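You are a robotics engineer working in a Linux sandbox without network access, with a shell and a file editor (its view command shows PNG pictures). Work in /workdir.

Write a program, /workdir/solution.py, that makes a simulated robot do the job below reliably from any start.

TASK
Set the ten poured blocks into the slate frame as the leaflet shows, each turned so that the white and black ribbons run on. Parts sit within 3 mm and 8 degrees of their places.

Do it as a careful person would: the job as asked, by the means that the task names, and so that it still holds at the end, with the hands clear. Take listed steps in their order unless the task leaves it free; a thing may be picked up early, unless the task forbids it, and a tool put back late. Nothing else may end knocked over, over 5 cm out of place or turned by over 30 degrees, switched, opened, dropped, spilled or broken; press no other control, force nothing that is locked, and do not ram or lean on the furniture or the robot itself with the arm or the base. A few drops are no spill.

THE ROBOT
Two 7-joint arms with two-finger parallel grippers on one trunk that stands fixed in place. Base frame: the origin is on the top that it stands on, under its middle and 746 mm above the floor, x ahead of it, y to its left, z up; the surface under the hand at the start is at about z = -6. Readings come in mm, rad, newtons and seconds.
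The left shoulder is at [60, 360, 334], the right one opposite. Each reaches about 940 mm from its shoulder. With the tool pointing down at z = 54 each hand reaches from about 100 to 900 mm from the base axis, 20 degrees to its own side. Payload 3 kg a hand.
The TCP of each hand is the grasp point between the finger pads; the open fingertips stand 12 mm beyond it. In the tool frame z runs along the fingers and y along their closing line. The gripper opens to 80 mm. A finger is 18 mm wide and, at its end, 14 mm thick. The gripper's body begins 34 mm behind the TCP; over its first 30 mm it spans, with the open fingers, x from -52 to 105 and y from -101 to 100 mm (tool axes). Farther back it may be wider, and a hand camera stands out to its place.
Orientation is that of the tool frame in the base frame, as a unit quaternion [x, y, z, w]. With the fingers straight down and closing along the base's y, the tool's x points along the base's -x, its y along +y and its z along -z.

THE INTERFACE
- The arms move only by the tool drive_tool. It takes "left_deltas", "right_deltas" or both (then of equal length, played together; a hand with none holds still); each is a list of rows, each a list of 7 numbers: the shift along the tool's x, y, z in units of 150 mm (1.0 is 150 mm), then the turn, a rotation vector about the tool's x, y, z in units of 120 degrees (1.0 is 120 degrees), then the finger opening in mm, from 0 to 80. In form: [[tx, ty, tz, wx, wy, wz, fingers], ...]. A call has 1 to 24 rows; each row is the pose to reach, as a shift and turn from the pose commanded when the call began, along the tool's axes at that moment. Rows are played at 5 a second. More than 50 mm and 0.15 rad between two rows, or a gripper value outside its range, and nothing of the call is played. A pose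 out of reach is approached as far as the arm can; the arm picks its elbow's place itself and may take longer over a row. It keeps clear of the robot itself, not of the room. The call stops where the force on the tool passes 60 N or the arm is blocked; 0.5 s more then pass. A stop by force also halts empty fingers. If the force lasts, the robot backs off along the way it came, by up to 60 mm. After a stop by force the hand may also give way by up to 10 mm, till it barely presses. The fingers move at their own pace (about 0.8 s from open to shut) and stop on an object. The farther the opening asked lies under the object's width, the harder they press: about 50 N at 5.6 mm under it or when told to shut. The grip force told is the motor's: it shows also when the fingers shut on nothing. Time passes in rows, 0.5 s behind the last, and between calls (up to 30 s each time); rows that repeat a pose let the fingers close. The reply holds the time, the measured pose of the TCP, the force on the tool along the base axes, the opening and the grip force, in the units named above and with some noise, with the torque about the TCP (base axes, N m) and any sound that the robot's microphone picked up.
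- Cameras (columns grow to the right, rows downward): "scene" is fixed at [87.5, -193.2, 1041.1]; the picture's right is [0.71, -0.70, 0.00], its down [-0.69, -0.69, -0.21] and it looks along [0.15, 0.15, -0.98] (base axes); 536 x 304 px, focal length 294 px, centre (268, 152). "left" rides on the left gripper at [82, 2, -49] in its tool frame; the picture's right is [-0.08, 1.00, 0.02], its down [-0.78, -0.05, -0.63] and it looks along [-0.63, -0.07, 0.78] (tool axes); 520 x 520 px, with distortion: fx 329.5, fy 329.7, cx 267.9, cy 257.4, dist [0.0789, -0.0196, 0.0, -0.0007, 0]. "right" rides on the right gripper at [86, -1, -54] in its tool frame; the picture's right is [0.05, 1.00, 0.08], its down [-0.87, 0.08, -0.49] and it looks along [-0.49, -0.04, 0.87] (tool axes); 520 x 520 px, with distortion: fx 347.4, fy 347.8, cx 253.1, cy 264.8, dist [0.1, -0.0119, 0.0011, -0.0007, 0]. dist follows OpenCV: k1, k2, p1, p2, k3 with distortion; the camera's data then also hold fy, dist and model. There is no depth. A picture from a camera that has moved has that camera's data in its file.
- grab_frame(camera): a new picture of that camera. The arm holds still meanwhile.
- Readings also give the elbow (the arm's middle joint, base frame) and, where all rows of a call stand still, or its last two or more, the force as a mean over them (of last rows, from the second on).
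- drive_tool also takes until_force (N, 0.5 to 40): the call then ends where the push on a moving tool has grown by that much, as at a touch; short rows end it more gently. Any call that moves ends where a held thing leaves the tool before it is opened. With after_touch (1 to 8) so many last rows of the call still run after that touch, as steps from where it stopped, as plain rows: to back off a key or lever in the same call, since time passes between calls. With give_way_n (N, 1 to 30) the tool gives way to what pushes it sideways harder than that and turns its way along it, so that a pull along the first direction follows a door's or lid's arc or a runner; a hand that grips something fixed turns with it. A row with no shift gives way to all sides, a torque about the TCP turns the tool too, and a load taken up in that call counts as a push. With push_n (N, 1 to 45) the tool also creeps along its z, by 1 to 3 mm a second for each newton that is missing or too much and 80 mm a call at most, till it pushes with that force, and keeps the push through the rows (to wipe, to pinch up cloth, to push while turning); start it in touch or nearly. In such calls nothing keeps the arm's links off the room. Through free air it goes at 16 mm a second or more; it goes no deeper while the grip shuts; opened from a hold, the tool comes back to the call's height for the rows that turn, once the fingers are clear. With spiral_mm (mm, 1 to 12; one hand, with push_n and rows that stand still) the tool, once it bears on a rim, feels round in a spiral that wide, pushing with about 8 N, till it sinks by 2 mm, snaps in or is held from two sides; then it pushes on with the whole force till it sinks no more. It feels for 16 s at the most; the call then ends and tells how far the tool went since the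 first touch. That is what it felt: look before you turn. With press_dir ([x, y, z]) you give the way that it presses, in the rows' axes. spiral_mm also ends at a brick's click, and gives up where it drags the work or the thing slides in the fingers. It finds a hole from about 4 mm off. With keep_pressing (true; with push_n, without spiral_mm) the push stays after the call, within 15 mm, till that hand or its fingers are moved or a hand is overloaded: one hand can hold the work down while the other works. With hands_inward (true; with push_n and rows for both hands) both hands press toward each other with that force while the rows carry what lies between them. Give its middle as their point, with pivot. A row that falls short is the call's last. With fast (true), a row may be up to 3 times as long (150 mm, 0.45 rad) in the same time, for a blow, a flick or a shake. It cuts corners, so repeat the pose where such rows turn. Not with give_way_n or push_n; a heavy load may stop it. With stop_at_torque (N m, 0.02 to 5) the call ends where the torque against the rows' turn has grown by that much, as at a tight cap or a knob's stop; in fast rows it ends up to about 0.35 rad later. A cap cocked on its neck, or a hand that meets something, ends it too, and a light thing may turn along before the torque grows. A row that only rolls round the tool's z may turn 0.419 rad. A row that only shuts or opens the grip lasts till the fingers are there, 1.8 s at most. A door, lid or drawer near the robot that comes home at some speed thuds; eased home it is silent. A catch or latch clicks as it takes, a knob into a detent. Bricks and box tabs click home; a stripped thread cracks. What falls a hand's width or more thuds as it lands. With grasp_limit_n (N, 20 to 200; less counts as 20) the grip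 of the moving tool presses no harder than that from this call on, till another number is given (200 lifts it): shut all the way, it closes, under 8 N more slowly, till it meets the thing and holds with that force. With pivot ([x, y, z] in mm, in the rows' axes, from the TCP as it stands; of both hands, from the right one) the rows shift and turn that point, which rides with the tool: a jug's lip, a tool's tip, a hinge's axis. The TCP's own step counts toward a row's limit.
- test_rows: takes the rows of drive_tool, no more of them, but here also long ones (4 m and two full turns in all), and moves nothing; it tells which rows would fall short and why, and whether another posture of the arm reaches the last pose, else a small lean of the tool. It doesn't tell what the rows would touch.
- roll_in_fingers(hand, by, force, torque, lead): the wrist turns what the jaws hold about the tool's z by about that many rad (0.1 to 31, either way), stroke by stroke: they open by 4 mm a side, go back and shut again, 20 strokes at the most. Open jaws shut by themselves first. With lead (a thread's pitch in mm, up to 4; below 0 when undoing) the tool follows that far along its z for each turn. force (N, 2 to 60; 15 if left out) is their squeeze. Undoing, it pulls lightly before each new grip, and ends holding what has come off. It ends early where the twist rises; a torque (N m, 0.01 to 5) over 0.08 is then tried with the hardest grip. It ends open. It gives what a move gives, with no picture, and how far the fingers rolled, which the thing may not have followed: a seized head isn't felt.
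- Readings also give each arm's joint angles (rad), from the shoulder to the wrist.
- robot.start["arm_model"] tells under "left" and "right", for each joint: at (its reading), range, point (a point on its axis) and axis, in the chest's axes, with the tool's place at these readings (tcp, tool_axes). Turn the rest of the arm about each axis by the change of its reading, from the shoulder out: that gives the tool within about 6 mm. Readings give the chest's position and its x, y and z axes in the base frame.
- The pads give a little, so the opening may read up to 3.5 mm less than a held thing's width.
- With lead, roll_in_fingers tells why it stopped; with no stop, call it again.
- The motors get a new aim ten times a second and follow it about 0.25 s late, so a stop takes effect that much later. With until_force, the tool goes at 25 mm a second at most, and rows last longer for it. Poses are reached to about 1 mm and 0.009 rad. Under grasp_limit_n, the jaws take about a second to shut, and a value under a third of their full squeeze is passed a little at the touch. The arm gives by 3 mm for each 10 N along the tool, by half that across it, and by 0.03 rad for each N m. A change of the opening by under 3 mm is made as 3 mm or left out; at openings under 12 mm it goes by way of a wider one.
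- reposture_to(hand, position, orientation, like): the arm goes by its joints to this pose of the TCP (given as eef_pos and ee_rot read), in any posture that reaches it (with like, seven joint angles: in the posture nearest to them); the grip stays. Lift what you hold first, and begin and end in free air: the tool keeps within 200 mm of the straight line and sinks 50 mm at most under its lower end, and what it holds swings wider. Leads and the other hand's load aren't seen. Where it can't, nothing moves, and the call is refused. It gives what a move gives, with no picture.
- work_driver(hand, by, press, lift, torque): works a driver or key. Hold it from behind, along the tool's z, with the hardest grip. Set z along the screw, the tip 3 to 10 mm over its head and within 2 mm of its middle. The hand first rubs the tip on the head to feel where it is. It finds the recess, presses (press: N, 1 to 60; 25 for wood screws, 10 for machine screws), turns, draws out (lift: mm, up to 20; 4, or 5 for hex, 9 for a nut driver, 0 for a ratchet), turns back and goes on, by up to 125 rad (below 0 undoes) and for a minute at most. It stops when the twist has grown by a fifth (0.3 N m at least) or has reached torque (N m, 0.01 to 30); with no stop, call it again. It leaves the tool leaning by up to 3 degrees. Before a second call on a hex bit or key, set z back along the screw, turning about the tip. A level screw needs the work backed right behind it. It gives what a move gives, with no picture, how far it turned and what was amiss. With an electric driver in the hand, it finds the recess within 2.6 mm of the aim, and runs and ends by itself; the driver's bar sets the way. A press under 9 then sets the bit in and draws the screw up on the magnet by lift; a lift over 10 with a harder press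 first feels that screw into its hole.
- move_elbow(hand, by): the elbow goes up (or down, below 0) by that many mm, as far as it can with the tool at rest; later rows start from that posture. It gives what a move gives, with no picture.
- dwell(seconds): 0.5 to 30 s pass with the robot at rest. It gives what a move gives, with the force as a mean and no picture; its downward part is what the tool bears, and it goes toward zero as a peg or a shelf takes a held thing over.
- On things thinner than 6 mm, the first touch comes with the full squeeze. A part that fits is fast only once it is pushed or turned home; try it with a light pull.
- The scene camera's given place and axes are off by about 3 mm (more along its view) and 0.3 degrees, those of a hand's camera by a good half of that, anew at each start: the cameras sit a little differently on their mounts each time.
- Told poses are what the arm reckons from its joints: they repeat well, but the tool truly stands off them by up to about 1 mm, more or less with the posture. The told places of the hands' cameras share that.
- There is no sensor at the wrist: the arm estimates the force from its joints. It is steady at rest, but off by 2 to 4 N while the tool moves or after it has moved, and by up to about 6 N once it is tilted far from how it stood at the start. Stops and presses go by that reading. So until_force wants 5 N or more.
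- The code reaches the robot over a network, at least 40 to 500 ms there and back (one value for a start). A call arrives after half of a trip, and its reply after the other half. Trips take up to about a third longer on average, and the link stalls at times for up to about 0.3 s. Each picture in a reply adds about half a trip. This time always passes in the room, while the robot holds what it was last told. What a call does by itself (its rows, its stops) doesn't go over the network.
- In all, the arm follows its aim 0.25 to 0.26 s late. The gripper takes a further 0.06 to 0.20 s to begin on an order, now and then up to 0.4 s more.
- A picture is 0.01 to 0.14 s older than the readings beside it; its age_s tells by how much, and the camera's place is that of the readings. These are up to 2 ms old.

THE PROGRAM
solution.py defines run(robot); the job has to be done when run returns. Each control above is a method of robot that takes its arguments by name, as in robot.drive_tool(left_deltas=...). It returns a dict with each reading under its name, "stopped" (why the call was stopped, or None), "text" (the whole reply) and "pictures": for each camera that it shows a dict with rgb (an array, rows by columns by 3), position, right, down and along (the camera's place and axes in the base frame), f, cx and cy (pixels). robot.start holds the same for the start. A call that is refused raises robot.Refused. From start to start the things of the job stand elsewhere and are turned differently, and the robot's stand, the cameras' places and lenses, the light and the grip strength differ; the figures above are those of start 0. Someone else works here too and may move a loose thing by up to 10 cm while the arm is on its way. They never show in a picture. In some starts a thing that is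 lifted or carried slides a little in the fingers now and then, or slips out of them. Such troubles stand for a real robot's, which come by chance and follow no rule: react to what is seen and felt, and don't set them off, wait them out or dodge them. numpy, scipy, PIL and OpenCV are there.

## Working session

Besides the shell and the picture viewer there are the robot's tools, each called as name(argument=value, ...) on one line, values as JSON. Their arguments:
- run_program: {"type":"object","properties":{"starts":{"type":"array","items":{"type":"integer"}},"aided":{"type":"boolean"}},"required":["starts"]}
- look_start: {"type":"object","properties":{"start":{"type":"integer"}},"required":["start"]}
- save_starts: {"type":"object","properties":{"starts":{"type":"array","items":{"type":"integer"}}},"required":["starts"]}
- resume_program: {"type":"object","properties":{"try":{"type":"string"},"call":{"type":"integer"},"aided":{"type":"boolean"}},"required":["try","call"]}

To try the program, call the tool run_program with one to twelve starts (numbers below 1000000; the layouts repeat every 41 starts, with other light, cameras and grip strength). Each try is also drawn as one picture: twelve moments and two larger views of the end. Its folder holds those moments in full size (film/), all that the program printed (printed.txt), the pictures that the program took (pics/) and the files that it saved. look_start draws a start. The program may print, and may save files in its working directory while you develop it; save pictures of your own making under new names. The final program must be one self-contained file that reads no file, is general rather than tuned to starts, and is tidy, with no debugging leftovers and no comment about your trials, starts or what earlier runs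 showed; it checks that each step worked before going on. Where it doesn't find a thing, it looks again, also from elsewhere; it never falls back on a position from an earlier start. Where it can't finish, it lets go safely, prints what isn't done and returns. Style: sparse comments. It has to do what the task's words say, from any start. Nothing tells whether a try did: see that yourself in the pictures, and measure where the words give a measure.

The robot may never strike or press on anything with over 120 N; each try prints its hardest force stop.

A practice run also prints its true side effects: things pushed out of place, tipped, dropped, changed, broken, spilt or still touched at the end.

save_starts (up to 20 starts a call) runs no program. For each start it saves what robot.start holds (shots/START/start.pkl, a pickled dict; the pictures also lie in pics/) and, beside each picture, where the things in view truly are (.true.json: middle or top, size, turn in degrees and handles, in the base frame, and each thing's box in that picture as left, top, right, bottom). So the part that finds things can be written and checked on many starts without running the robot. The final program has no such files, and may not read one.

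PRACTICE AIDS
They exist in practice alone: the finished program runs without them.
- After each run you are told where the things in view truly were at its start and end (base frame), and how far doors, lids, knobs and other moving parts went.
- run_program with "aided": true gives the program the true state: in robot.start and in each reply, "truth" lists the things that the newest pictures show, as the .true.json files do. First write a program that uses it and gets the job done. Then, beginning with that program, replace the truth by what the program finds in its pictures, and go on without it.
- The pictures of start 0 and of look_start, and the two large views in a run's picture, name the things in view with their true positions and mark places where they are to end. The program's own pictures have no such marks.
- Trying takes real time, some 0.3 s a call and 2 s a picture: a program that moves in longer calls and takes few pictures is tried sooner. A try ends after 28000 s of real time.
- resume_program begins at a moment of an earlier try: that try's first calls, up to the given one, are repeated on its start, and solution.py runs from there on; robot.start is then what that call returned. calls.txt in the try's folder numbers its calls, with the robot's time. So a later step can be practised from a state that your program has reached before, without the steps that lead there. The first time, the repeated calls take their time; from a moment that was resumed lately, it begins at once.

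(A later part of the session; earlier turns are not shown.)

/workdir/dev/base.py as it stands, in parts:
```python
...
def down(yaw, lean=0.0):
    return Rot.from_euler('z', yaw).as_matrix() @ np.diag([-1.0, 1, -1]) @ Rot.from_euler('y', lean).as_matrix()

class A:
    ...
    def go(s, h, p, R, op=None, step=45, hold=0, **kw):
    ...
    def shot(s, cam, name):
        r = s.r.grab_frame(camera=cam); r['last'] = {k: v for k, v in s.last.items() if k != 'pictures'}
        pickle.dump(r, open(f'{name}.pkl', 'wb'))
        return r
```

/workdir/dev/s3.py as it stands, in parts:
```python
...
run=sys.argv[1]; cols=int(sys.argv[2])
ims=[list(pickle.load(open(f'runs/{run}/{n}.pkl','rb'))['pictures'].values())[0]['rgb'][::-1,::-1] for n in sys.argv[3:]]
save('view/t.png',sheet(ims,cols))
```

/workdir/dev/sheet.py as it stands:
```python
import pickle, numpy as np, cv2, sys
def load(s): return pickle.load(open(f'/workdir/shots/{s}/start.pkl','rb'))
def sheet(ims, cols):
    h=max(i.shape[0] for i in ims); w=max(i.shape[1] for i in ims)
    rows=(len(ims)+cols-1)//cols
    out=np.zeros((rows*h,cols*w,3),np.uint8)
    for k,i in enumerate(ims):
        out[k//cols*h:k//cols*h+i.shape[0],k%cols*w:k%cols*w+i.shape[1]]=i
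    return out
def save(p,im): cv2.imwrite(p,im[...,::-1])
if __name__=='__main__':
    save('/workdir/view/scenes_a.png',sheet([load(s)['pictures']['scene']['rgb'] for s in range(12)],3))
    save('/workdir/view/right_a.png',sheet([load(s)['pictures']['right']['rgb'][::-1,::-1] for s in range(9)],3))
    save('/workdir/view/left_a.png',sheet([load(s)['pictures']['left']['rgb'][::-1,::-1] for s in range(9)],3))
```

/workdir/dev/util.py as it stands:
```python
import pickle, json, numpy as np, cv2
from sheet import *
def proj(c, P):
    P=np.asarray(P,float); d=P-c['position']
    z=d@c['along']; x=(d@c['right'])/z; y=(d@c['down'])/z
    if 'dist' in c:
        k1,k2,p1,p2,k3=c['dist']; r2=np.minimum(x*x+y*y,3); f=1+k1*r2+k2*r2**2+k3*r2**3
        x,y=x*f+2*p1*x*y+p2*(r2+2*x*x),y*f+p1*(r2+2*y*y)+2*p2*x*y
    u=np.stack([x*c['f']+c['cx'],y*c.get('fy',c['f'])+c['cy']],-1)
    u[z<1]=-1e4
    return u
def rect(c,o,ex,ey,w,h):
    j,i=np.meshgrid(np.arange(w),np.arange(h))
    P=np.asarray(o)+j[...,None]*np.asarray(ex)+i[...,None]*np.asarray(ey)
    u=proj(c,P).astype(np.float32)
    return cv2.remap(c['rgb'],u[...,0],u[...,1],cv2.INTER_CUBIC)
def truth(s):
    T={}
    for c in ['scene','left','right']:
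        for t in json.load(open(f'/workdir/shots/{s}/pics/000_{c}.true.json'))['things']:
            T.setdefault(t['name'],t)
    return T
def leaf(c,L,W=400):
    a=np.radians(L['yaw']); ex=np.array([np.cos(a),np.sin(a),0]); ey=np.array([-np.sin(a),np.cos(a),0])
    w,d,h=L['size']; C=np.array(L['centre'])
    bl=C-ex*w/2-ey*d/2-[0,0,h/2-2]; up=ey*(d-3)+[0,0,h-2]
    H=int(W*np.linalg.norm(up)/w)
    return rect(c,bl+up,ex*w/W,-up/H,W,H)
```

View /workdir/view/t2.png

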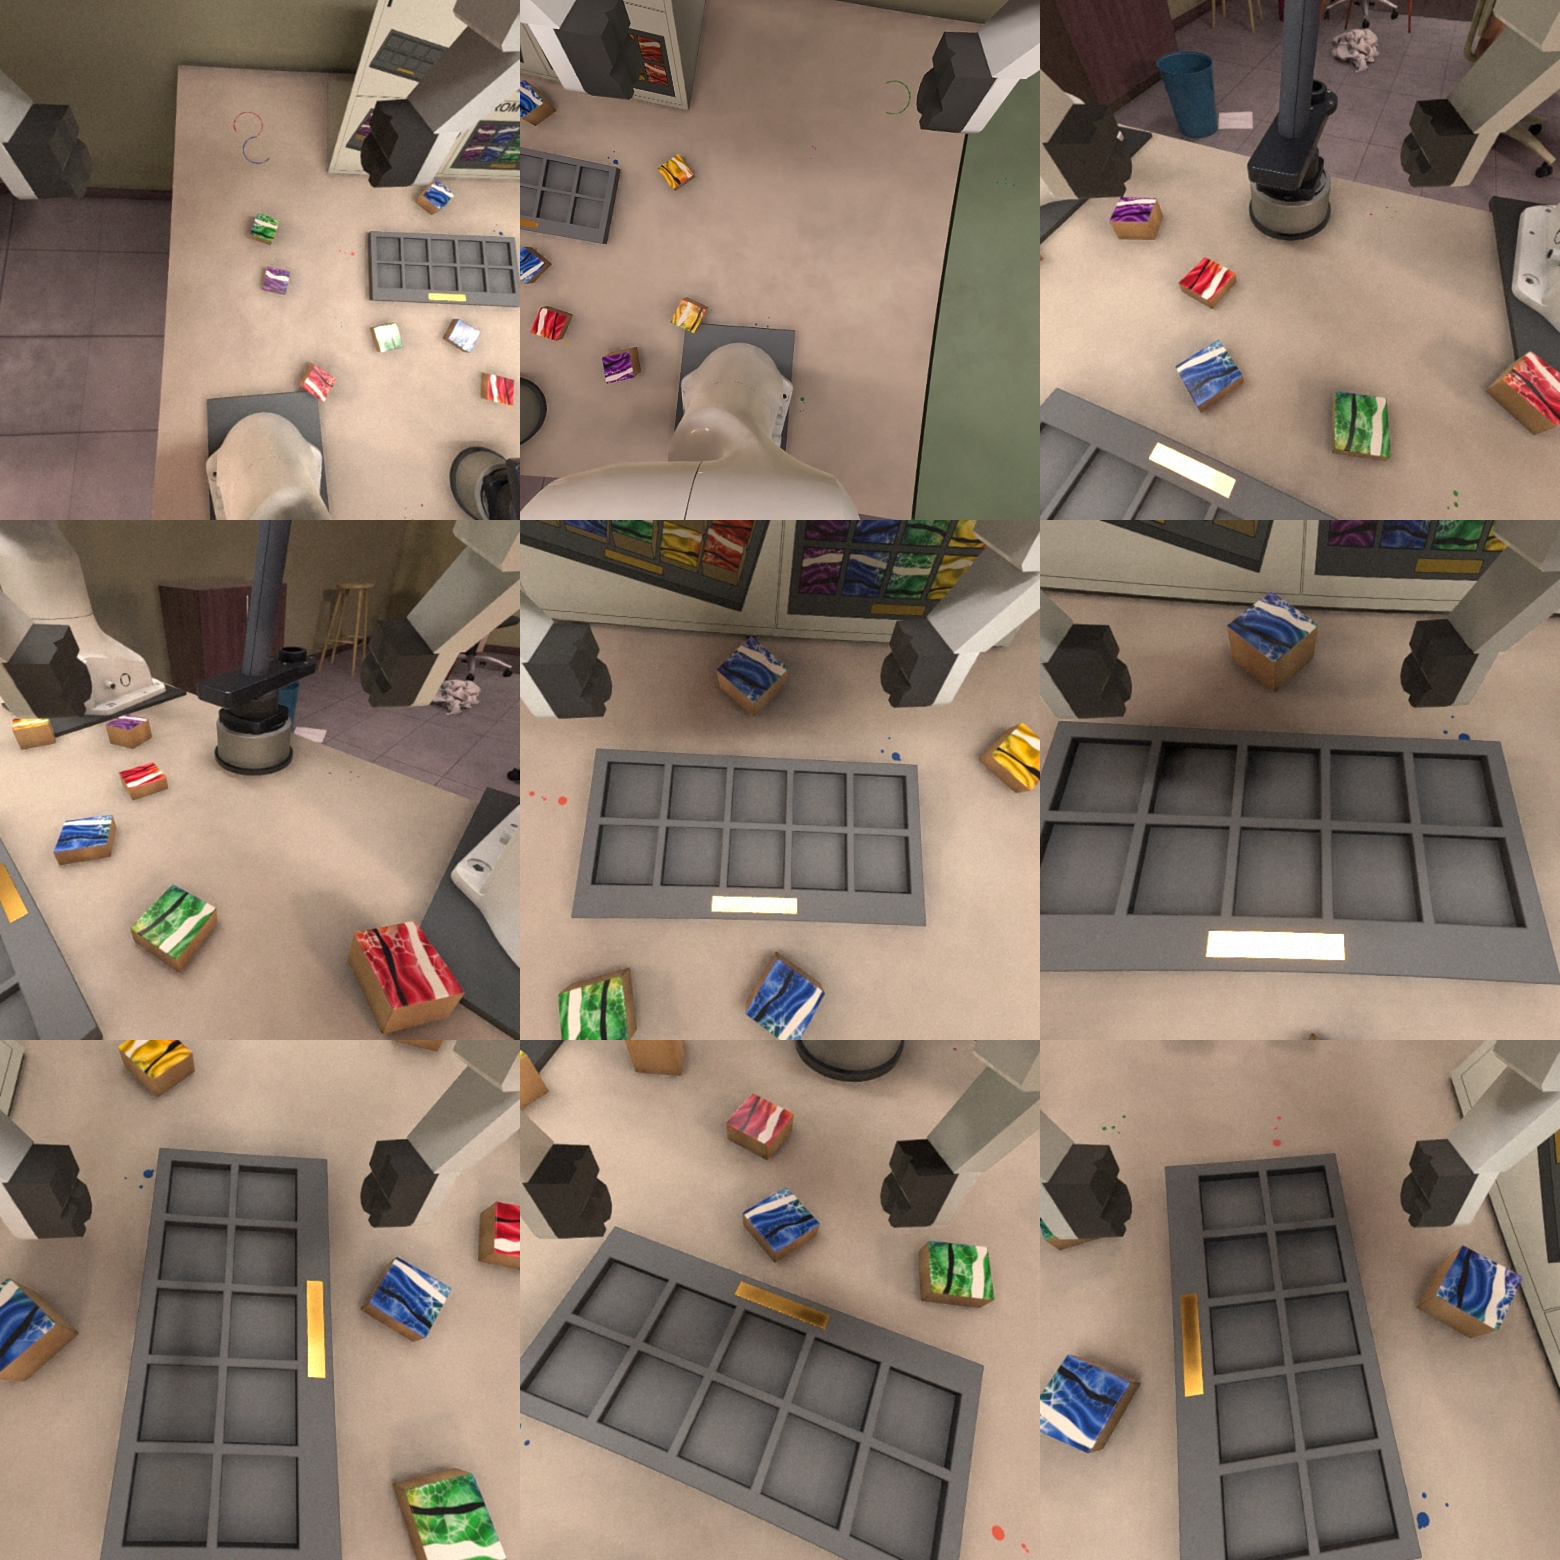

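View /workdir/view/t.png

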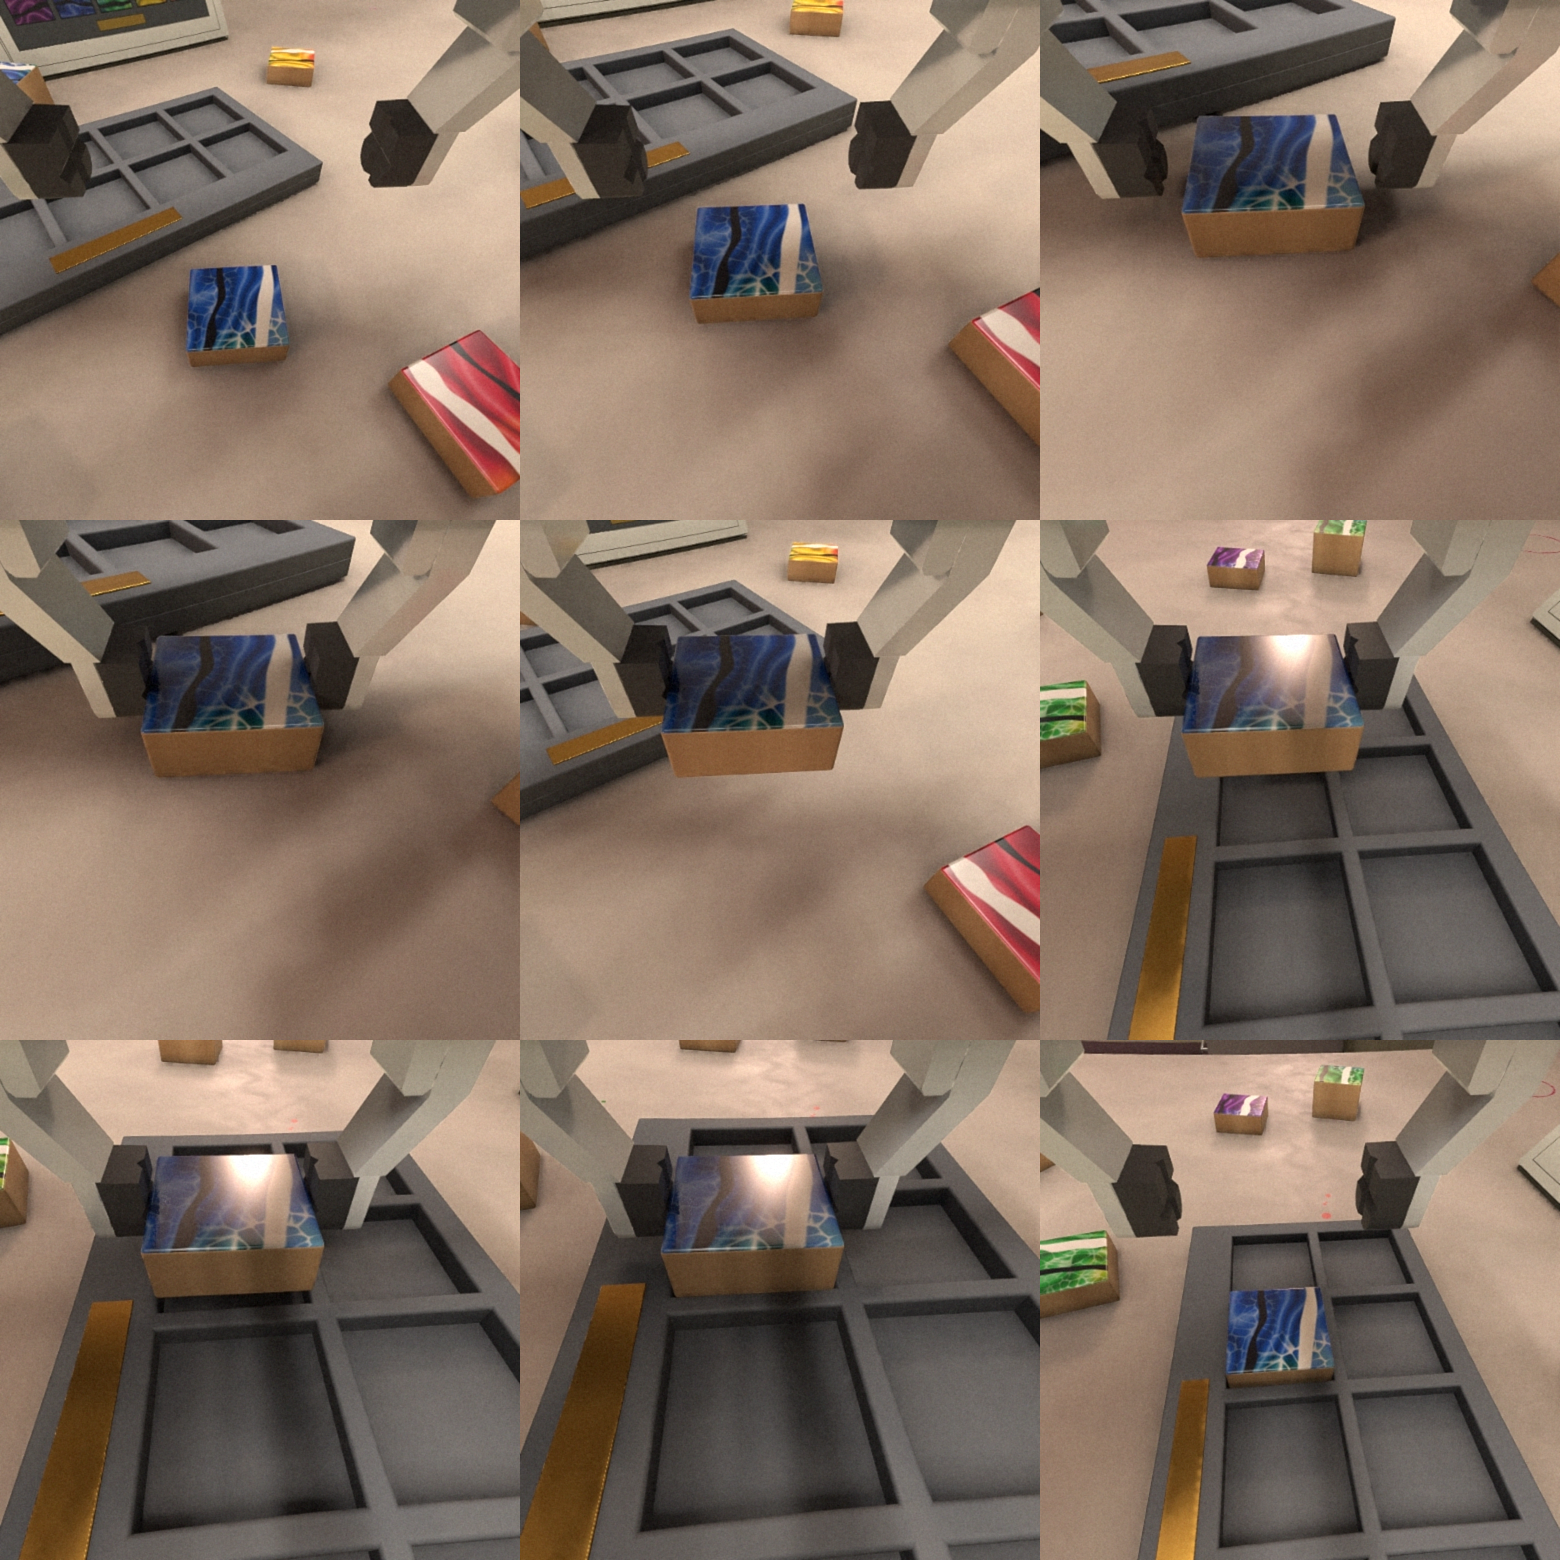

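```bash
cd /workdir; cat > dev/s5.py <<'E'
import sys; sys.path.insert(0,'dev')
from util import *
y=np.radians(-96); ex=np.array([np.cos(y),np.sin(y),0]); ey=np.array([-np.sin(y),np.cos(y),0])
ims=[]
for n in ['f0','f1','f2','f3','f4']:
    c=pickle.load(open(f'runs/005_start0/{n}.pkl','rb'))['pictures']['left']
    im=rect(c,np.array([359,7,11.4])-150*ex+80*ey,ex/5,-ey/5,1500,800)
    ims.append(im)
    g=cv2.GaussianBlur(im.astype(np.float32).mean(2),(0,0),1.5)
    from scipy.signal import find_peaks
    for nm,prof,o,sg in (('x',g[170:330].mean(0),-150,1),('y',g[:,660:840].mean(1),80,-1)):
        d=np.gradient(prof); pk,_=find_peaks(abs(d),height=1.0,distance=6)
        print(n,nm,' '.join('%.1f%s'%(o+sg*k/5,'+' if d[k]>0 else '-') for k in pk))
save('view/t.png',sheet([ims[0],ims[2]],1))
E
python3 dev/s5.py
cat > dev/kin.py <<'E'
import pickle, numpy as np
from scipy.spatial.transform import Rotation as Rot
am,log=pickle.load(open('/workdir/runs/005_start0/log.pkl','rb'))
def fk(h,q):
    m=am[h]; R=np.eye(3); t=np.array([0,0,334.]); ax=[];pt=[]
    for a,p,d in zip(np.array(m['axis']),np.array(m['point']),np.array(q)-m['at']):
        ax.append(R@a); pt.append(R@p+t)
        Q=Rot.from_rotvec(a*d).as_matrix(); t=t+R@(p-Q@p); R=R@Q
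    P=R@m['tcp']+t; ax=np.array(ax)
    return P,R@np.array(m['tool_axes']).T,np.vstack([np.cross(ax,P-np.array(pt)).T,ax.T])
if __name__=='__main__':
  for h,q0,(p0,R0),(p1,R1),q1,(pm,Rm),n in log:
    P,R,_=fk(h,q1)
    q=np.array(q0); w=Rot.from_matrix(R0.T@Rm).as_rotvec()
    for t in np.linspace(0,1,60):
        for _ in range(2):
            Pq,Rq,J=fk(h,q); e=np.r_[p0+(pm-p0)*t-Pq,Rot.from_matrix(R0@Rot.from_rotvec(w*t).as_matrix()@Rq.T).as_rotvec()]
            q=q+np.linalg.pinv(J)@e
    print(np.round(P-pm,1),np.round(q-q1,2),np.round(np.array(q1)-q0,2))
E
python3 dev/kin.py
```

```text
f0 x -134.6- -124.4- -121.2+ -79.4+ -74.0- -72.0+ -28.8+ -23.8- -22.4+ 15.6- 19.8- 21.4+ 26.4- 65.4- 69.6- 71.6+ 77.0- 115.2- 118.6- 122.0+ 130.8- 132.2+
f0 y 63.8- 62.4+ 53.6- 51.8+ 10.0- 8.4+ 3.6- 2.0+ -40.4- -41.8+ -48.4+ -59.6- -63.6- -65.0+
f1 x -138.8+ -135.4+ -134.0- -132.8+ -130.8+ -124.0- -119.2+ -79.2+ -73.6- -70.6+ -29.0+ -23.2- 17.6- 21.6+ 26.8- 64.6- 66.0- 68.6- 71.8+ 77.4- 112.2- 113.8- 117.4- 122.2+ 132.4+
f1 y 63.8- 53.4- 49.8+ 8.4+ 3.0- 1.4+ -40.6- -41.8+ -48.2+ -59.2- -64.8+
f2 x -129.2+ -123.6- -121.0+ -78.6+ -73.4- -72.2+ -29.8- -28.6+ -23.2- 16.0- 19.2- 21.6+ 27.2- 64.6- 68.2- 72.2+ 77.6- 113.6- 117.2- 122.8+ 133.0+
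f2 y 64.6- 63.4+ 54.2- 52.4+ 9.2+ 4.2- 2.8+ -39.4- -40.8+ -46.4- -48.0+ -49.2- -57.4+ -58.8- -60.4+ -62.8- -64.2+
f3 x -147.2+ -132.8- -131.6+ -122.6- -119.0+ -77.8+ -72.4- -70.4+ -31.0- -27.4+ -22.4- -21.0+ -19.0+ 15.8- 17.4- 19.4- 21.2- 22.6+ 28.0- 67.4- 70.2- 73.2+ 78.6- 116.4- 119.2- 123.6+ 130.2- 132.6- 134.0+ 135.2- 139.4- 141.4- 142.6- 144.2- 147.0- 149.0-
f3 y 64.6- 54.4- 53.2+ 51.2+ 12.6- 10.6- 9.4+ 4.4- -38.4- -40.8+ -46.4- -47.8+ -49.4- -58.8- -64.2+
f4 x -133.2- -123.0- -117.8+ -78.4+ -72.6- -69.0+ -28.0+ -22.2- -20.2+ 18.2- 20.6- 22.2+ 27.8- 29.0+ 68.8- 71.2- 72.6+ 78.0- 118.2- 120.2- 123.0+ 127.6- 129.4-
f4 y 63.6- 53.2- 51.4+ 8.4+ 3.2- 1.8+ -40.4- -41.8+ -47.4- -48.8+ -50.2- -58.2+ -59.6- -65.0+
[-0.2  0.4 -0.1] [ 0.  0. -0. -0.  0.  0. -0.] [-0.   -0.09  0.   -0.24  0.01  0.33 -0.  ]
[ 0.2  0.2 -0. ] [ 0.01 -0.   -0.01 -0.   -0.    0.    0.  ] [-0.13 -0.54 -0.2   0.24 -0.08  0.8  -0.33]
[0.3 0.5 0.4] [-0. -0.  0.  0.  0. -0. -0.] [-0.09 -0.15 -0.22 -0.5  -0.15  1.16 -0.26]
[-0.3  0.2 -0. ] [-0.01 -0.    0.01 -0.    0.   -0.   -0.  ] [ 0.68 -0.12  0.22  0.55  0.19 -0.94 -0.93]
[ 0.5 -0.5  0.5] [-0.01 -0.    0.01  0.    0.    0.   -0.  ] [ 0.29  0.16 -0.08  0.16 -0.05 -0.32 -0.8 ]
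[-0.5  0.2 -0.1] [ 0.85  0.22 -1.01  0.08 -0.76 -0.42  0.56] [-1.05 -0.5   0.7   0.25  0.9   0.45 -0.67]
[-0.4  0.5 -0. ] [ 0.   -0.01 -0.   -0.    0.    0.   -0.  ] [-1.05  0.02  0.83 -1.    0.07  0.45  2.52]
[0.4 0.3 0.5] [ 0.02 -0.1  -0.04 -0.01  0.06  0.08 -0.03] [ 0.14 -0.02  0.1   0.2   0.13 -0.37 -0.02]
[0.1 0.8 0.2] [ 0.   -0.01 -0.   -0.    0.01  0.   -0.  ] [ 0.2   0.08  0.01 -0.01 -0.5  -0.21 -1.13]
[ 0.1 -0.4  0.1] [-0.    0.01 -0.    0.   -0.02 -0.    0.01] [ 0.29  0.33 -0.06  0.36 -0.11 -0.67 -1.  ]
[ 0.4 -0.3  0.3] [-0.    0.01  0.    0.   -0.01 -0.    0.  ] [-0.35 -0.34 -0.01 -0.33  0.34  0.8   1.54]
[ 0.1  0.2 -0.2] [ 0. -0. -0.  0.  0.  0.  0.] [ 0.16 -0.05 -0.14  0.3   0.72 -0.1   1.72]
[-0.1  0.8 -0.6] [ 0.13 -0.28 -0.15 -0.01  0.2   0.26 -0.04] [-0.33  0.04  0.47 -0.25 -0.33 -0.38 -1.23]
[-0.2 -1.1  0.4] [ 0.02 -0.02 -0.02 -0.    0.02  0.02 -0.01] [-0.07 -0.02  0.09 -0.03  0.05 -0.05 -0.03]
[ 0.1 -0.1  0. ] [ 0. -0. -0. -0.  0.  0. -0.] [ 0.08  0.07 -0.12  0.05 -0.1   0.04  0.05]
[-0.3 -0.4 -0.1] [ 0.02 -0.02 -0.02 -0.    0.02  0.02 -0.01] [ 0.17  0.    0.08 -0.05 -0.02 -0.04  0.26]
[0.1 0.  0.1] [ 0.02 -0.02 -0.02 -0.    0.02  0.02 -0.01] [-0.06 -0.01  0.07 -0.02  0.03 -0.05 -0.02]
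[-0.3 -0.3 -0.1] [-0.  0. -0.  0. -0. -0.  0.] [ 0.07  0.06 -0.09  0.04 -0.08  0.04  0.05]
[-0.8 -0.3 -0.2] [ 0.04 -0.05 -0.04 -0.    0.05  0.05 -0.02] [ 0.08  0.09  0.07  0.11  0.02 -0.12  0.05]
[-0.   0.1  0.2] [ 0.05 -0.05 -0.05 -0.01  0.05  0.05 -0.02] [-0.14 -0.04  0.17 -0.04  0.06 -0.08 -0.05]
[ 0.9 -0.5  0.7] [-0.  0.  0.  0. -0. -0.  0.] [ 0.13  0.12 -0.17  0.07 -0.16  0.05  0.1 ]
[-0.1 -0.   0.3] [-0.01  0.    0.01  0.   -0.01 -0.    0.01] [ 0.14  0.23 -0.16  0.2  -0.19 -0.11 -0.47]
[0.1 0.  0.4] [ 0.01 -0.01 -0.   -0.    0.01  0.01 -0.  ] [-0.2  -0.09  0.24 -0.05  0.19 -0.04 -0.14]
[-0.2  0.1  0.1] [-0.  0.  0. -0. -0. -0.  0.] [-0.11 -0.1   0.15 -0.06  0.16 -0.02 -0.12]
[-0.8 -0.6  0.1] [-0. -0. -0.  0. -0.  0. -0.] [0. 0. 0. 0. 0. 0. 0.]
[-0.5 -0.3  0. ] [ 0.01 -0.01 -0.01 -0.    0.01  0.01 -0.01] [ 0.2   0.16 -0.25  0.09 -0.28  0.03  0.2 ]
[-0.1  0.5  0.2] [-0.  0.  0. -0. -0.  0.  0.] [-0.1  -0.3  -0.2  -0.06  0.29  0.27  1.64]
[ 0.3 -0.2  0.3] [ 0. -0. -0. -0. -0.  0.  0.] [-0.1  -0.05  0.13 -0.04  0.1  -0.03 -0.06]
[-0.1 -0.4  0.2] [-0. -0.  0. -0. -0. -0.  0.] [-0.02 -0.01  0.03 -0.01  0.03 -0.01 -0.02]
[0.1 0.2 0.1] [-0. -0. -0. -0. -0.  0.  0.] [ 0.   -0.   -0.   -0.   -0.01  0.01  0.01]
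[-0.3  0.5 -0. ] [-0.   -0.   -0.   -0.    0.    0.01 -0.  ] [ 0.18  0.1  -0.23  0.06 -0.19  0.05  0.11]
```

View /workdir/view/t.png

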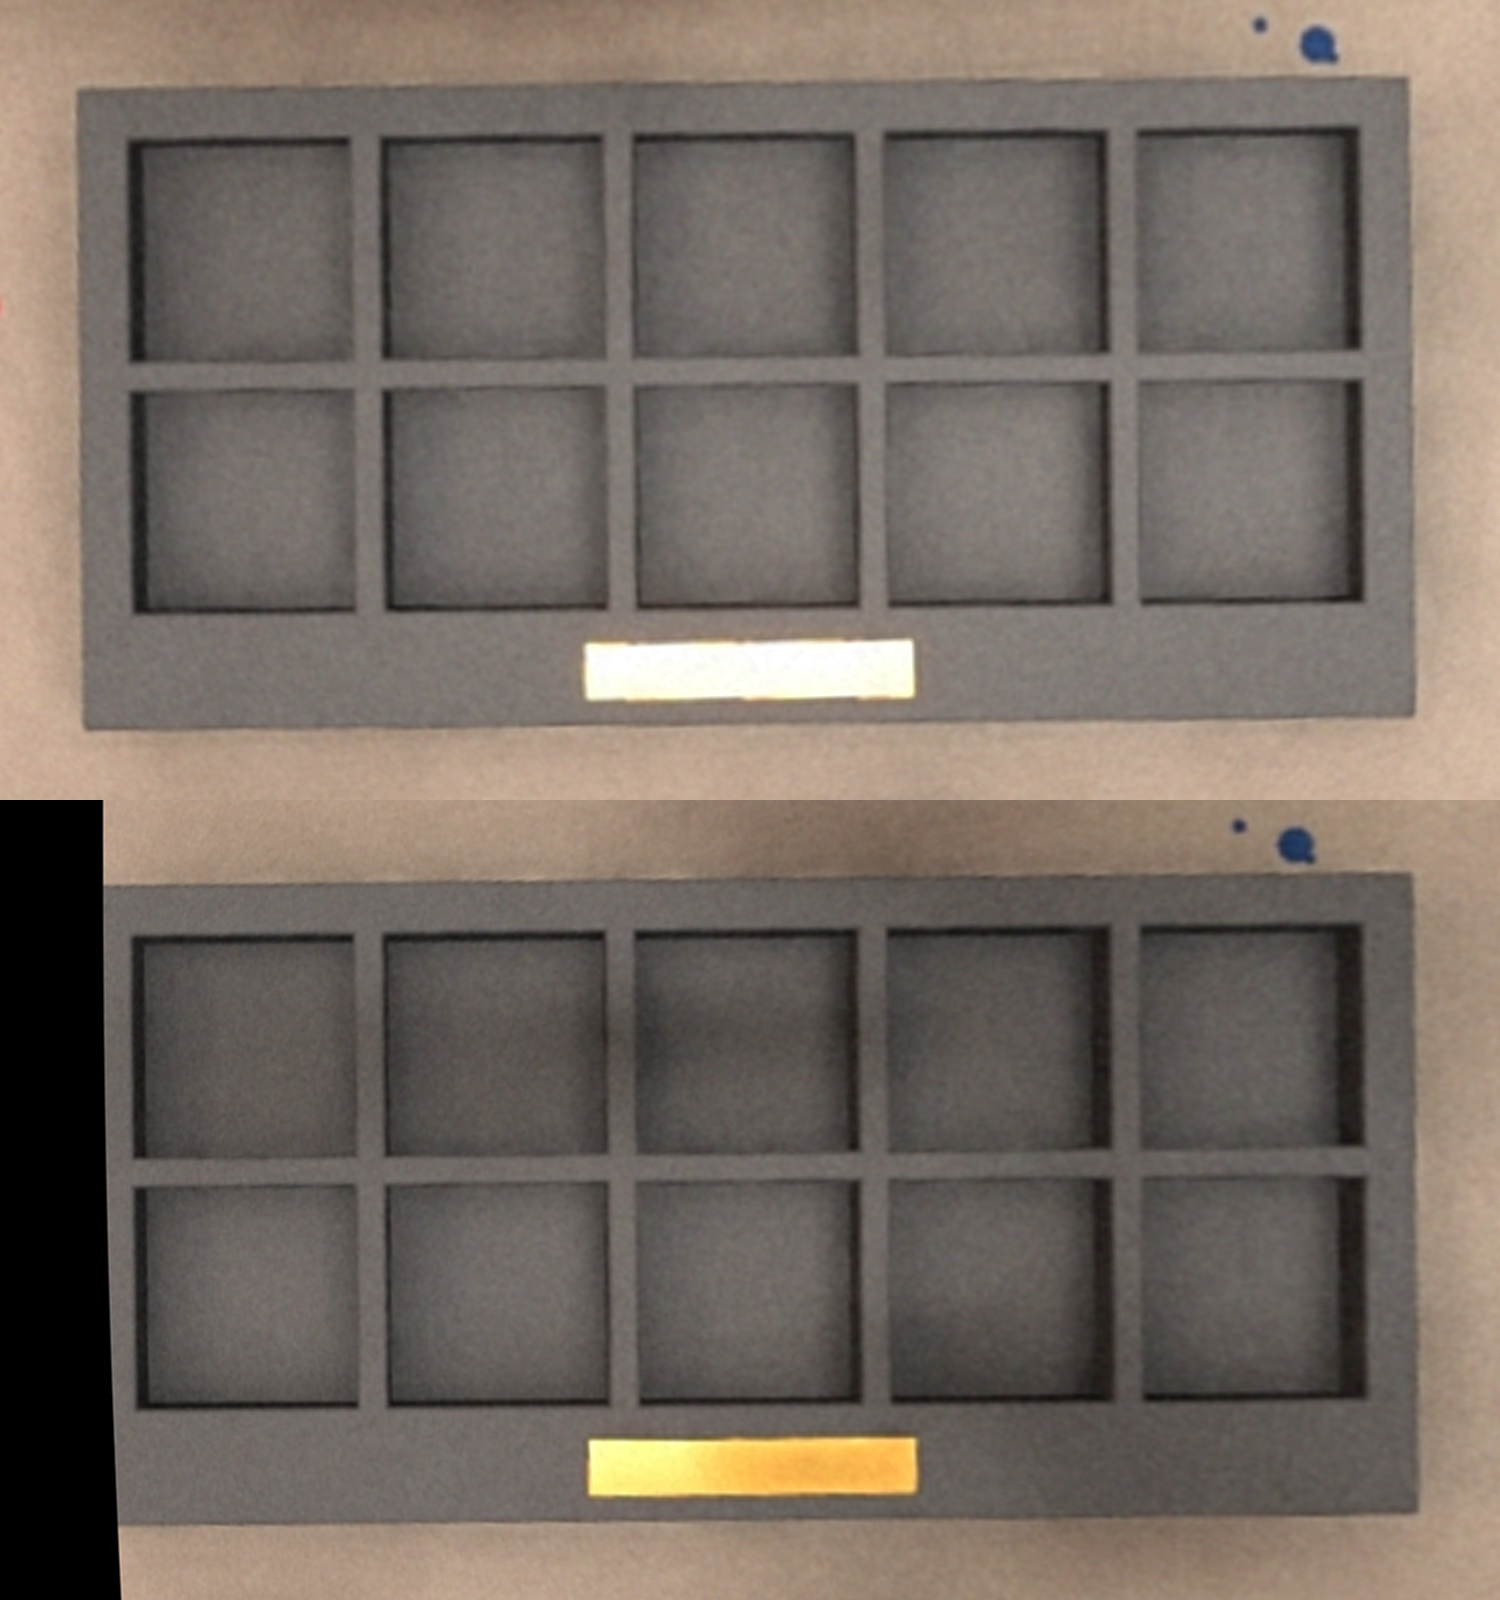

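```bash
cd /workdir; cat > dev/s6.py <<'E'
import sys; sys.path.insert(0,'dev')
from util import *
from scipy.spatial.transform import Rotation as Rot
C=[];S=[]
out=[]
for s in range(40):
    d=load(s);T=truth(s)
    for h in('left','right'):
        R=Rot.from_quat(d[h+'_ee_rot']).as_matrix(); c=d['pictures'][h]
        C.append(np.r_[R.T@(c['position']-d[h+'_eef_pos']),R.T@c['along'],R.T@c['right'],c['f'],c['cx'],c['cy'],c['dist'][:2]]); S.append(np.r_[d[h+'_eef_pos'],d[h+'_joint angles']])
    L=T['leaflet']; a=np.radians(L['yaw']); ex=np.array([np.cos(a),np.sin(a)]); ey=np.array([-np.sin(a),np.cos(a)])
    F=T['slate frame']; b=np.radians(F['yaw']); fx=np.array([np.cos(b),np.sin(b)]); fy=np.array([-np.sin(b),np.cos(b)]); u=F['size'][0]/6.218
    def dl(p): q=p-L['centre'][:2]; return np.linalg.norm(np.maximum([abs(q@ex)-L['size'][0]/2,abs(q@ey)-L['size'][1]/2],0))
    pk=[np.array(F['centre'][:2])+fx*(i-2)*1.172*u+fy*(j*1.172-0.44)*u for i in range(5) for j in range(2)]
    o=f"{s} pocket: leaf {min(dl(p) for p in pk):.0f} L {min(np.linalg.norm(p-[60,360]) for p in pk):.0f}-{max(np.linalg.norm(p-[60,360]) for p in pk):.0f} R {min(np.linalg.norm(p-[60,-360]) for p in pk):.0f}-{max(np.linalg.norm(p-[60,-360]) for p in pk):.0f} |"
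    for n,t in T.items():
        if 'block' not in n: continue
        p=np.array(t['centre'][:2]); dL=np.linalg.norm(p-[60,360]); dR=np.linalg.norm(p-[60,-360]); dm=np.linalg.norm(p-[-30,0])
        if min(dL,dR)<200 or dm<170 or dl(p)<50 or min(dL,dR)>700: o+=f" ({p[0]:.0f},{p[1]:.0f})"+('b%d'%min(dL,dR) if not 200<min(dL,dR)<700 else '')+('m%d'%dm if dm<170 else '')+('l%d'%dl(p) if dl(p)<50 else '')
    print(o)
np.set_printoptions(precision=2,suppress=True,linewidth=200)
C=np.array(C);print(C.min(0));print(C.max(0)); S=np.array(S); print(S[::2].min(0),S[::2].max(0)); print(S[1::2].min(0),S[1::2].max(0))
print(set(str(load(s)['arm_model']['left']['point'][0]) for s in range(40)),set(str(np.round(load(s)['chest position'])) for s in range(40)))
E
python3 dev/s6.py
```

```text
0 pocket: leaf 150 L 384-557 R 381-576 | (86,-169)b192 (495,5)l47 (174,-270)b145 (175,262)b151
1 pocket: leaf 107 L 329-519 R 370-574 | (104,-243)b125 (191,-230)b184 (206,-395)b150 (51,216)b144 (93,31)m126
2 pocket: leaf 134 L 385-585 R 363-585 | (134,7)m164 (212,251)b187
3 pocket: leaf 164 L 455-645 R 341-514 |
4 pocket: leaf 231 L 272-442 R 402-609 | (105,1)m135
5 pocket: leaf 161 L 329-524 R 424-615 | (195,266)b164
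6 pocket: leaf 157 L 327-406 R 486-715 | (150,229)b158 (235,324)b178 (105,-32)m138 (0,150)m152
7 pocket: leaf 182 L 340-459 R 571-784 | (93,229)b135 (229,294)b181
8 pocket: leaf 77 L 205-418 R 624-732 | (95,77)m146
9 pocket: leaf 87 L 478-683 R 372-565 | (252,-332)b194
10 pocket: leaf 147 L 308-520 R 405-626 | (135,255)b129 (234,-292)b186
11 pocket: leaf 189 L 264-454 R 687-802 |
12 pocket: leaf 117 L 403-609 R 441-638 | (255,-358)b195
13 pocket: leaf 159 L 399-588 R 407-588 | (251,344)b191 (142,-189)b189
14 pocket: leaf 214 L 190-396 R 649-708 | (49,133)m154
15 pocket: leaf 65 L 395-548 R 562-774 | (46,233)b127 (779,317)b720
16 pocket: leaf 155 L 290-413 R 565-770 | (243,341)b183 (223,252)b195
17 pocket: leaf 178 L 326-445 R 377-592 |
18 pocket: leaf 177 L 252-447 R 458-673 | (171,218)b180 (137,13)m167
19 pocket: leaf 86 L 390-597 R 371-546 | (126,-45)m162
20 pocket: leaf 99 L 327-531 R 502-580 |
21 pocket: leaf 189 L 224-454 R 661-748 | (801,307)b742
22 pocket: leaf 132 L 421-624 R 359-552 |
23 pocket: leaf 102 L 434-567 R 372-568 |
24 pocket: leaf 169 L 414-545 R 273-413 | (184,-273)b151
25 pocket: leaf 159 L 339-508 R 472-701 | (531,-3)l46
26 pocket: leaf 134 L 318-507 R 394-583 | (61,212)b148 (73,-195)b165
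27 pocket: leaf 130 L 419-618 R 402-570 | (514,-2)l49
28 pocket: leaf 138 L 392-600 R 409-611 | (232,-336)b173
29 pocket: leaf 160 L 334-440 R 521-753 | (103,-71)m150
30 pocket: leaf 184 L 330-515 R 412-623 | (129,-211)b164 (124,-44)m160 (127,57)m167
31 pocket: leaf 109 L 353-497 R 543-746 | (-26,125)m125
32 pocket: leaf 106 L 378-526 R 421-655 | (246,-295)b197 (149,-239)b150
33 pocket: leaf 178 L 427-584 R 288-459 | (243,-427)b194
34 pocket: leaf 158 L 111-332 R 662-784 | (104,102)m168
35 pocket: leaf 219 L 436-645 R 279-477 | (44,-180)b180
36 pocket: leaf 184 L 430-627 R 339-517 | (154,-216)b171
37 pocket: leaf 76 L 403-597 R 426-608 | (62,93)m130 (516,332)l48
38 pocket: leaf 126 L 387-598 R 340-514 | (108,3)m138 (206,318)b151 (227,-272)b188
39 pocket: leaf 69 L 366-595 R 506-582 | (236,-389)b178 (96,-88)m153 (186,257)b162
[ 79.7   -5.8  -54.89  -0.63  -0.07   0.78  -0.11   0.99  -0.1  282.6  244.4  244.4    0.05  -0.05]
[ 94.5    5.86 -47.9   -0.49   0.07   0.87   0.11   1.     0.1  375.7  275.6  275.6    0.1    0.01]
[288.9  -17.6  232.9   -0.59  -1.16  -0.42   1.39  -0.39   0.76  -0.58] [655.3  564.6  348.7    0.6    0.51   0.21   2.88   0.1    1.4    0.6 ]
[ 383.8  -407.1   237.5    -0.12   -0.71    0.      1.45   -0.04    0.79   -0.12] [667.3  100.   337.3    0.68   0.56   0.15   2.76   0.05   1.16   0.77]
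{'[60.0, 360.0, 0.0]'} {'[  0.  -0. 334.]', '[ -0.  -0. 334.]', '[  0.   0. 334.]', '[ -0.   0. 334.]'}
```

```bash
cd /workdir; cat > dev/p3.py <<'E'
import re
def run(robot):
    a = A(robot); L = 'left'; Rr = 'right'; r = np.radians
    a.go(Rr, [606, -208, 420], down(0)); a.go(Rr, [330, -400, 520], down(0, 0.5))
    a.go(L, [400, 100, 300], down(r(-60)))
    def probe(h, pts):
        rows = [a.rows(h, p, R, n=1)[0] for p, R in pts]
        t = robot.test_rows(**{h+'_deltas': rows})['text']
        return re.sub(r'left hand would fall short: |right hand would fall short: |; no clear.*|the arm would meet ', '', t)
    for yaw in (-90, -170, 0):
        for z in (20, 100, 200, 300):
            print('mast yaw', yaw, 'z', z, probe(L, [([300, 0, z], down(r(yaw))), ([0, 0, z], down(r(yaw)))]))
    for yaw in (-90, 0):
        for y in (-150, -100, -50, 50, 100, 150):
            print('mast yaw', yaw, 'y', y, probe(L, [([300, y, 20], down(r(yaw))), ([0, y, 20], down(r(yaw)))]))
    for yaw in (-170, -90, 0, 90):
        for z in (20, 100):
            print('base yaw', yaw, 'z', z, probe(L, [([350, -200, z], down(r(yaw))), ([350, -360, z], down(r(yaw))), ([60, -360, z], down(r(yaw)))]))
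            print('base side yaw', yaw, 'z', z, probe(L, [([350, -100, z], down(r(yaw))), ([200, -160, z], down(r(yaw))), ([60, -360, z], down(r(yaw)))]))
    a.go(L, [350, 130, 300], down(r(0)))
    a.go(Rr, [350, -250, 330], down(r(90), -0.8)); a.shot(Rr, 'h0')
    a.go(L, [350, 130, 300], down(r(-90))); a.shot(Rr, 'h1')
    a.go(L, [350, 130, 300], down(r(90))); a.shot(Rr, 'h2')
    a.go(L, [400, 400, 400], down(r(0)))
    a.go(Rr, [400, -300, 400], down(r(130), -0.7)); a.shot(Rr, 'm0')
    a.go(Rr, [300, -300, 250], down(r(135), -0.5)); a.shot(Rr, 'm1')
    print(robot.move_elbow(hand='right', by=150)['text'])
    pickle.dump((robot.start['arm_model'], a.log), open('log.pkl', 'wb'))
E
cat dev/base.py dev/p3.py > solution.py
```

```text
(no output)
```

run_program(starts=[0], aided=true)

```text
start 0: the program ran to its end; ended at 32 s after 56 calls; force stops 0; side effects: none; picture: runs/006_start0/film.png
truly, at the start (base frame, mm): slate frame middle [359.0, 7.0, 2.0], turned -96.0 degrees; low purple block middle [353.0, 318.0, 2.0], turned -106.0 degrees; tall purple block middle [86.0, -169.0, 9.0], turned 106.0 degrees; tall blue block middle [495.0, 5.0, 9.0], turned -135.0 degrees; low blue block middle [237.0, -7.0, 2.0], turned 143.0 degrees; low green block middle [241.0, 128.0, 2.0], turned 9.0 degrees; tall green block middle [449.0, 333.0, 9.0], turned -112.0 degrees; tall yellow block middle [174.0, -270.0, 9.0], turned -21.0 degrees; low yellow block middle [413.0, -225.0, 2.0], turned -139.0 degrees; low red block middle [145.0, -51.0, 2.0], turned -16.0 degrees; tall red block middle [175.0, 262.0, 9.0], turned 53.0 degrees; leaflet middle [640.0, -27.0, 132.0], turned -95.0 degrees
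truly, at the end (base frame, mm): slate frame middle [359.0, 7.0, 2.0], turned -96.0 degrees; low purple block middle [353.0, 318.0, 2.0], turned -106.0 degrees; tall purple block middle [86.0, -169.0, 9.0], turned 106.0 degrees; tall blue block middle [495.0, 5.0, 9.0], turned -135.0 degrees; low blue block middle [237.0, -7.0, 2.0], turned 143.0 degrees; low green block middle [241.0, 128.0, 2.0], turned 9.0 degrees; tall green block middle [449.0, 333.0, 9.0], turned -112.0 degrees; tall yellow block middle [174.0, -270.0, 9.0], turned -21.0 degrees; low yellow block middle [413.0, -225.0, 2.0], turned -139.0 degrees; low red block middle [145.0, -51.0, 2.0], turned -16.0 degrees; tall red block middle [175.0, 262.0, 9.0], turned 53.0 degrees
 mm and 0.0 rad
base side yaw 0 z 20 row 3 (row 3: the robot's body; short by 186.0 mm and 0.0 rad
base yaw 0 z 100 row 3 (row 3: the robot's body; short by 198.0 mm and 0.0 rad
base side yaw 0 z 100 row 3 (row 3: the robot's body; short by 186.0 mm and 0.0 rad
base yaw 90 z 20 row 2, 3 (row 2: the robot's body; short by 161.0 mm and 0.017 rad
base side yaw 90 z 20 row 2, 3 (row 2: the robot's body; short by 53.0 mm and 0.0 rad
base yaw 90 z 100 row 2, 3 (row 2: the robot's body; short by 162.0 mm and 0.017 rad
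base side yaw 90 z 100 row 2, 3 (row 2: the robot's body; short by 74.0 mm and 0.0 rad
left go [350 130 300] err [-0.2 -0.4  0.4] [ 0.    -0.002  0.004] None t 11.5 F [-1.1, -0.3, -0.9] 80.0 0.1 [0.215, -0.567, 0.443, 2.66, 0.272, 1.019, 0.456]
right go [ 350 -250  330] err [ 0.  -0.2 -0.1] [ 0.005 -0.002  0.005] None t 15.0 F [-0.7, 0.8, -1.8] 80.0 0.0 [0.646, -1.005, -0.688, 2.929, 0.274, 0.946, -1.538]
left go [350 130 300] err [ 0.1 -0.2  0.2] [-0.001 -0.001  0.003] None t 18.2 F [-2.0, 0.6, -1.2] 80.0 0.2 [0.524, -0.52, 0.143, 2.669, 0.086, 0.99, -0.969]
left go [350 130 300] err [ 0.2 -0.7  0.7] [-0.001 -0.004  0.006] None t 23.7 F [-0.6, 0.1, -0.4] 80.0 0.1 [-0.094, -0.684, 0.728, 2.644, 0.492, 1.093, 1.847]
left go [400 400 400] err [-0.7  0.  -0.5] [ 0.     0.002 -0.004] None t 26.8 F [-2.8, -2.0, -2.1] 80.0 0.0 [0.012, -0.696, -0.105, 2.532, -0.07, 1.304, -0.054]
right go [ 400 -300  400] err [-0.1 -0.5  0.4] [ 0.     0.001 -0.   ] None t 28.6 F [-2.7, 3.2, -2.4] 80.0 0.0 [1.023, -0.709, -0.932, 2.33, 0.091, 1.583, -1.97]
right go [ 300 -300  250] err [-0.6  0.4 -0.1] [ 0.001 -0.002  0.004] None t 30.4 F [-1.5, 1.2, 0.2] 80.0 0.1 [0.764, -0.901, -0.827, 2.889, -0.197, 1.251, -2.011]
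t: 32.1
left_eef_pos: [399.6, 400.3, 399.6]
left_ee_rot: [-0.001, 1.0, 0.001, 0.0]
left_contact_force: [-1.1, -1.1, -1.4]
left_moment: [0.1, -0.07, 0.0]
left_opening: 80.0
left_finger_force: 0.0
left_joint angles: [0.01, -0.696, -0.103, 2.532, -0.07, 1.304, -0.049]
left_elbow: [-80.1, 370.0, 629.0]
right_eef_pos: [299.9, -300.1, 250.0]
right_ee_rot: [0.896, -0.37, -0.229, -0.094]
right_contact_force: [-1.3, 0.1, -0.5]
right_moment: [0.02, 0.12, -0.07]
right_opening: 80.0
right_finger_force: 0.1
right_joint angles: [0.248, -0.67, -0.264, 2.885, 0.216, 1.257, -2.395]
right_elbow: [-64.1, -414.0, 631.0]
right hand out of reach, approached as far as the arm can: row 1
chest position: [0.2, 0.1, 334.0]
chest axes: [[1.0, 0.0, 0.0], [0.0, 1.0, 0.0], [0.0, 0.0, 1.0]]
```

```bash
cd /workdir; sed -n 4,43p runs/006_start0/printed.txt | sed "s/the robot's body/body/; s/ mm and 0.0 rad//; s/short by//"; cat > dev/s7.py <<'E'
import sys; sys.path.insert(0,'dev')
from util import *
def g(n,run='006_start0',k='right'): return pickle.load(open(f'runs/{run}/{n}.pkl','rb'))['pictures'][k]
def grid(im,o,step=50):
    im=np.clip(im*1.4,0,255).astype(np.uint8)
    for k in range(0,im.shape[1],step): im[::3,k]=(0,255,255); cv2.putText(im,str(o[0]+k),(k+2,12),0,0.35,(255,255,0))
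    for k in range(0,im.shape[0],step): im[k,::3]=(0,255,255); cv2.putText(im,str(o[1]-k),(2,k+12),0,0.35,(255,255,0))
    return im
ims=[grid(rect(g(n),[350-250,130,300+400],[1,0,0],[0,0,-1],500,500),(-250,400)) for n in('h0','h1','h2')]
ims+=[grid(rect(g(n),[-250,0,450],[1,0,0],[0,0,-1],500,500),(-250,450)) for n in('m0','m1')]
ims+=[grid(rect(g('m0'),[-150,360,450],[1,0,0],[0,0,-1],500,500),(-150,450))]
save('view/t.png',sheet(ims,3))
E
python3 dev/s7.py
```

```text
mast yaw -90 z 20 row 2 (row 2: body;  136.0
mast yaw -90 z 100 row 2 (row 2: body;  111.0
mast yaw -90 z 200 row 2 (row 2: body;  89.0
mast yaw -90 z 300 row 2 (row 2: body;  69.0
mast yaw -170 z 20 row 2 (row 2: body;  88.0
mast yaw -170 z 100 row 2 (row 2: body;  63.0
mast yaw -170 z 200 row 2 (row 2: body;  63.0
mast yaw -170 z 300 row 2 (row 2: body;  25.0
mast yaw 0 z 20 row 2 (row 2: body;  144.0
mast yaw 0 z 100 row 2 (row 2: body;  114.0
mast yaw 0 z 200 row 2 (row 2: body;  105.0
mast yaw 0 z 300 row 2 (row 2: body;  84.0
mast yaw -90 y -150 row 2 (row 2: body;  37.0; another posture of the arm reaches the last pose)
mast yaw -90 y -100 row 2 (row 2: body;  47.0
mast yaw -90 y -50 row 2 (row 2: body;  105.0
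mast yaw -90 y 50 row 2 (row 2: body;  106.0
mast yaw -90 y 100 every row is in reach
mast yaw -90 y 150 row 2 (row 2: body;  95.0; another posture of the arm reaches the last pose)
mast yaw 0 y -150 row 2 (row 2: body;  63.0; another posture of the arm reaches the last pose)
mast yaw 0 y -100 row 2 (row 2: body;  72.0
mast yaw 0 y -50 row 2 (row 2: body;  73.0
mast yaw 0 y 50 row 2 (row 2: body;  66.0
mast yaw 0 y 100 row 2 (row 2: body;  53.0
mast yaw 0 y 150 every row is in reach
base yaw -170 z 20 row 3 (row 3: body;  157.0
base side yaw -170 z 20 row 3 (row 3: body;  178.0
base yaw -170 z 100 row 3 (row 3: the other arm;  169.0
base side yaw -170 z 100 row 3 (row 3: body;  171.0
base yaw -90 z 20 row 3 (row 3: body;  207.0
base side yaw -90 z 20 row 3 (row 3: body;  156.0
base yaw -90 z 100 row 3 (row 3: body;  202.0
base side yaw -90 z 100 row 3 (row 3: the other arm;  157.0
base yaw 0 z 20 row 3 (row 3: body;  211.0
base side yaw 0 z 20 row 3 (row 3: body;  186.0
base yaw 0 z 100 row 3 (row 3: body;  198.0
base side yaw 0 z 100 row 3 (row 3: body;  186.0
base yaw 90 z 20 row 2, 3 (row 2: body;  161.0 mm and 0.017 rad
base side yaw 90 z 20 row 2, 3 (row 2: body;  53.0
base yaw 90 z 100 row 2, 3 (row 2: body;  162.0 mm and 0.017 rad
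base side yaw 90 z 100 row 2, 3 (row 2: body;  74.0
```

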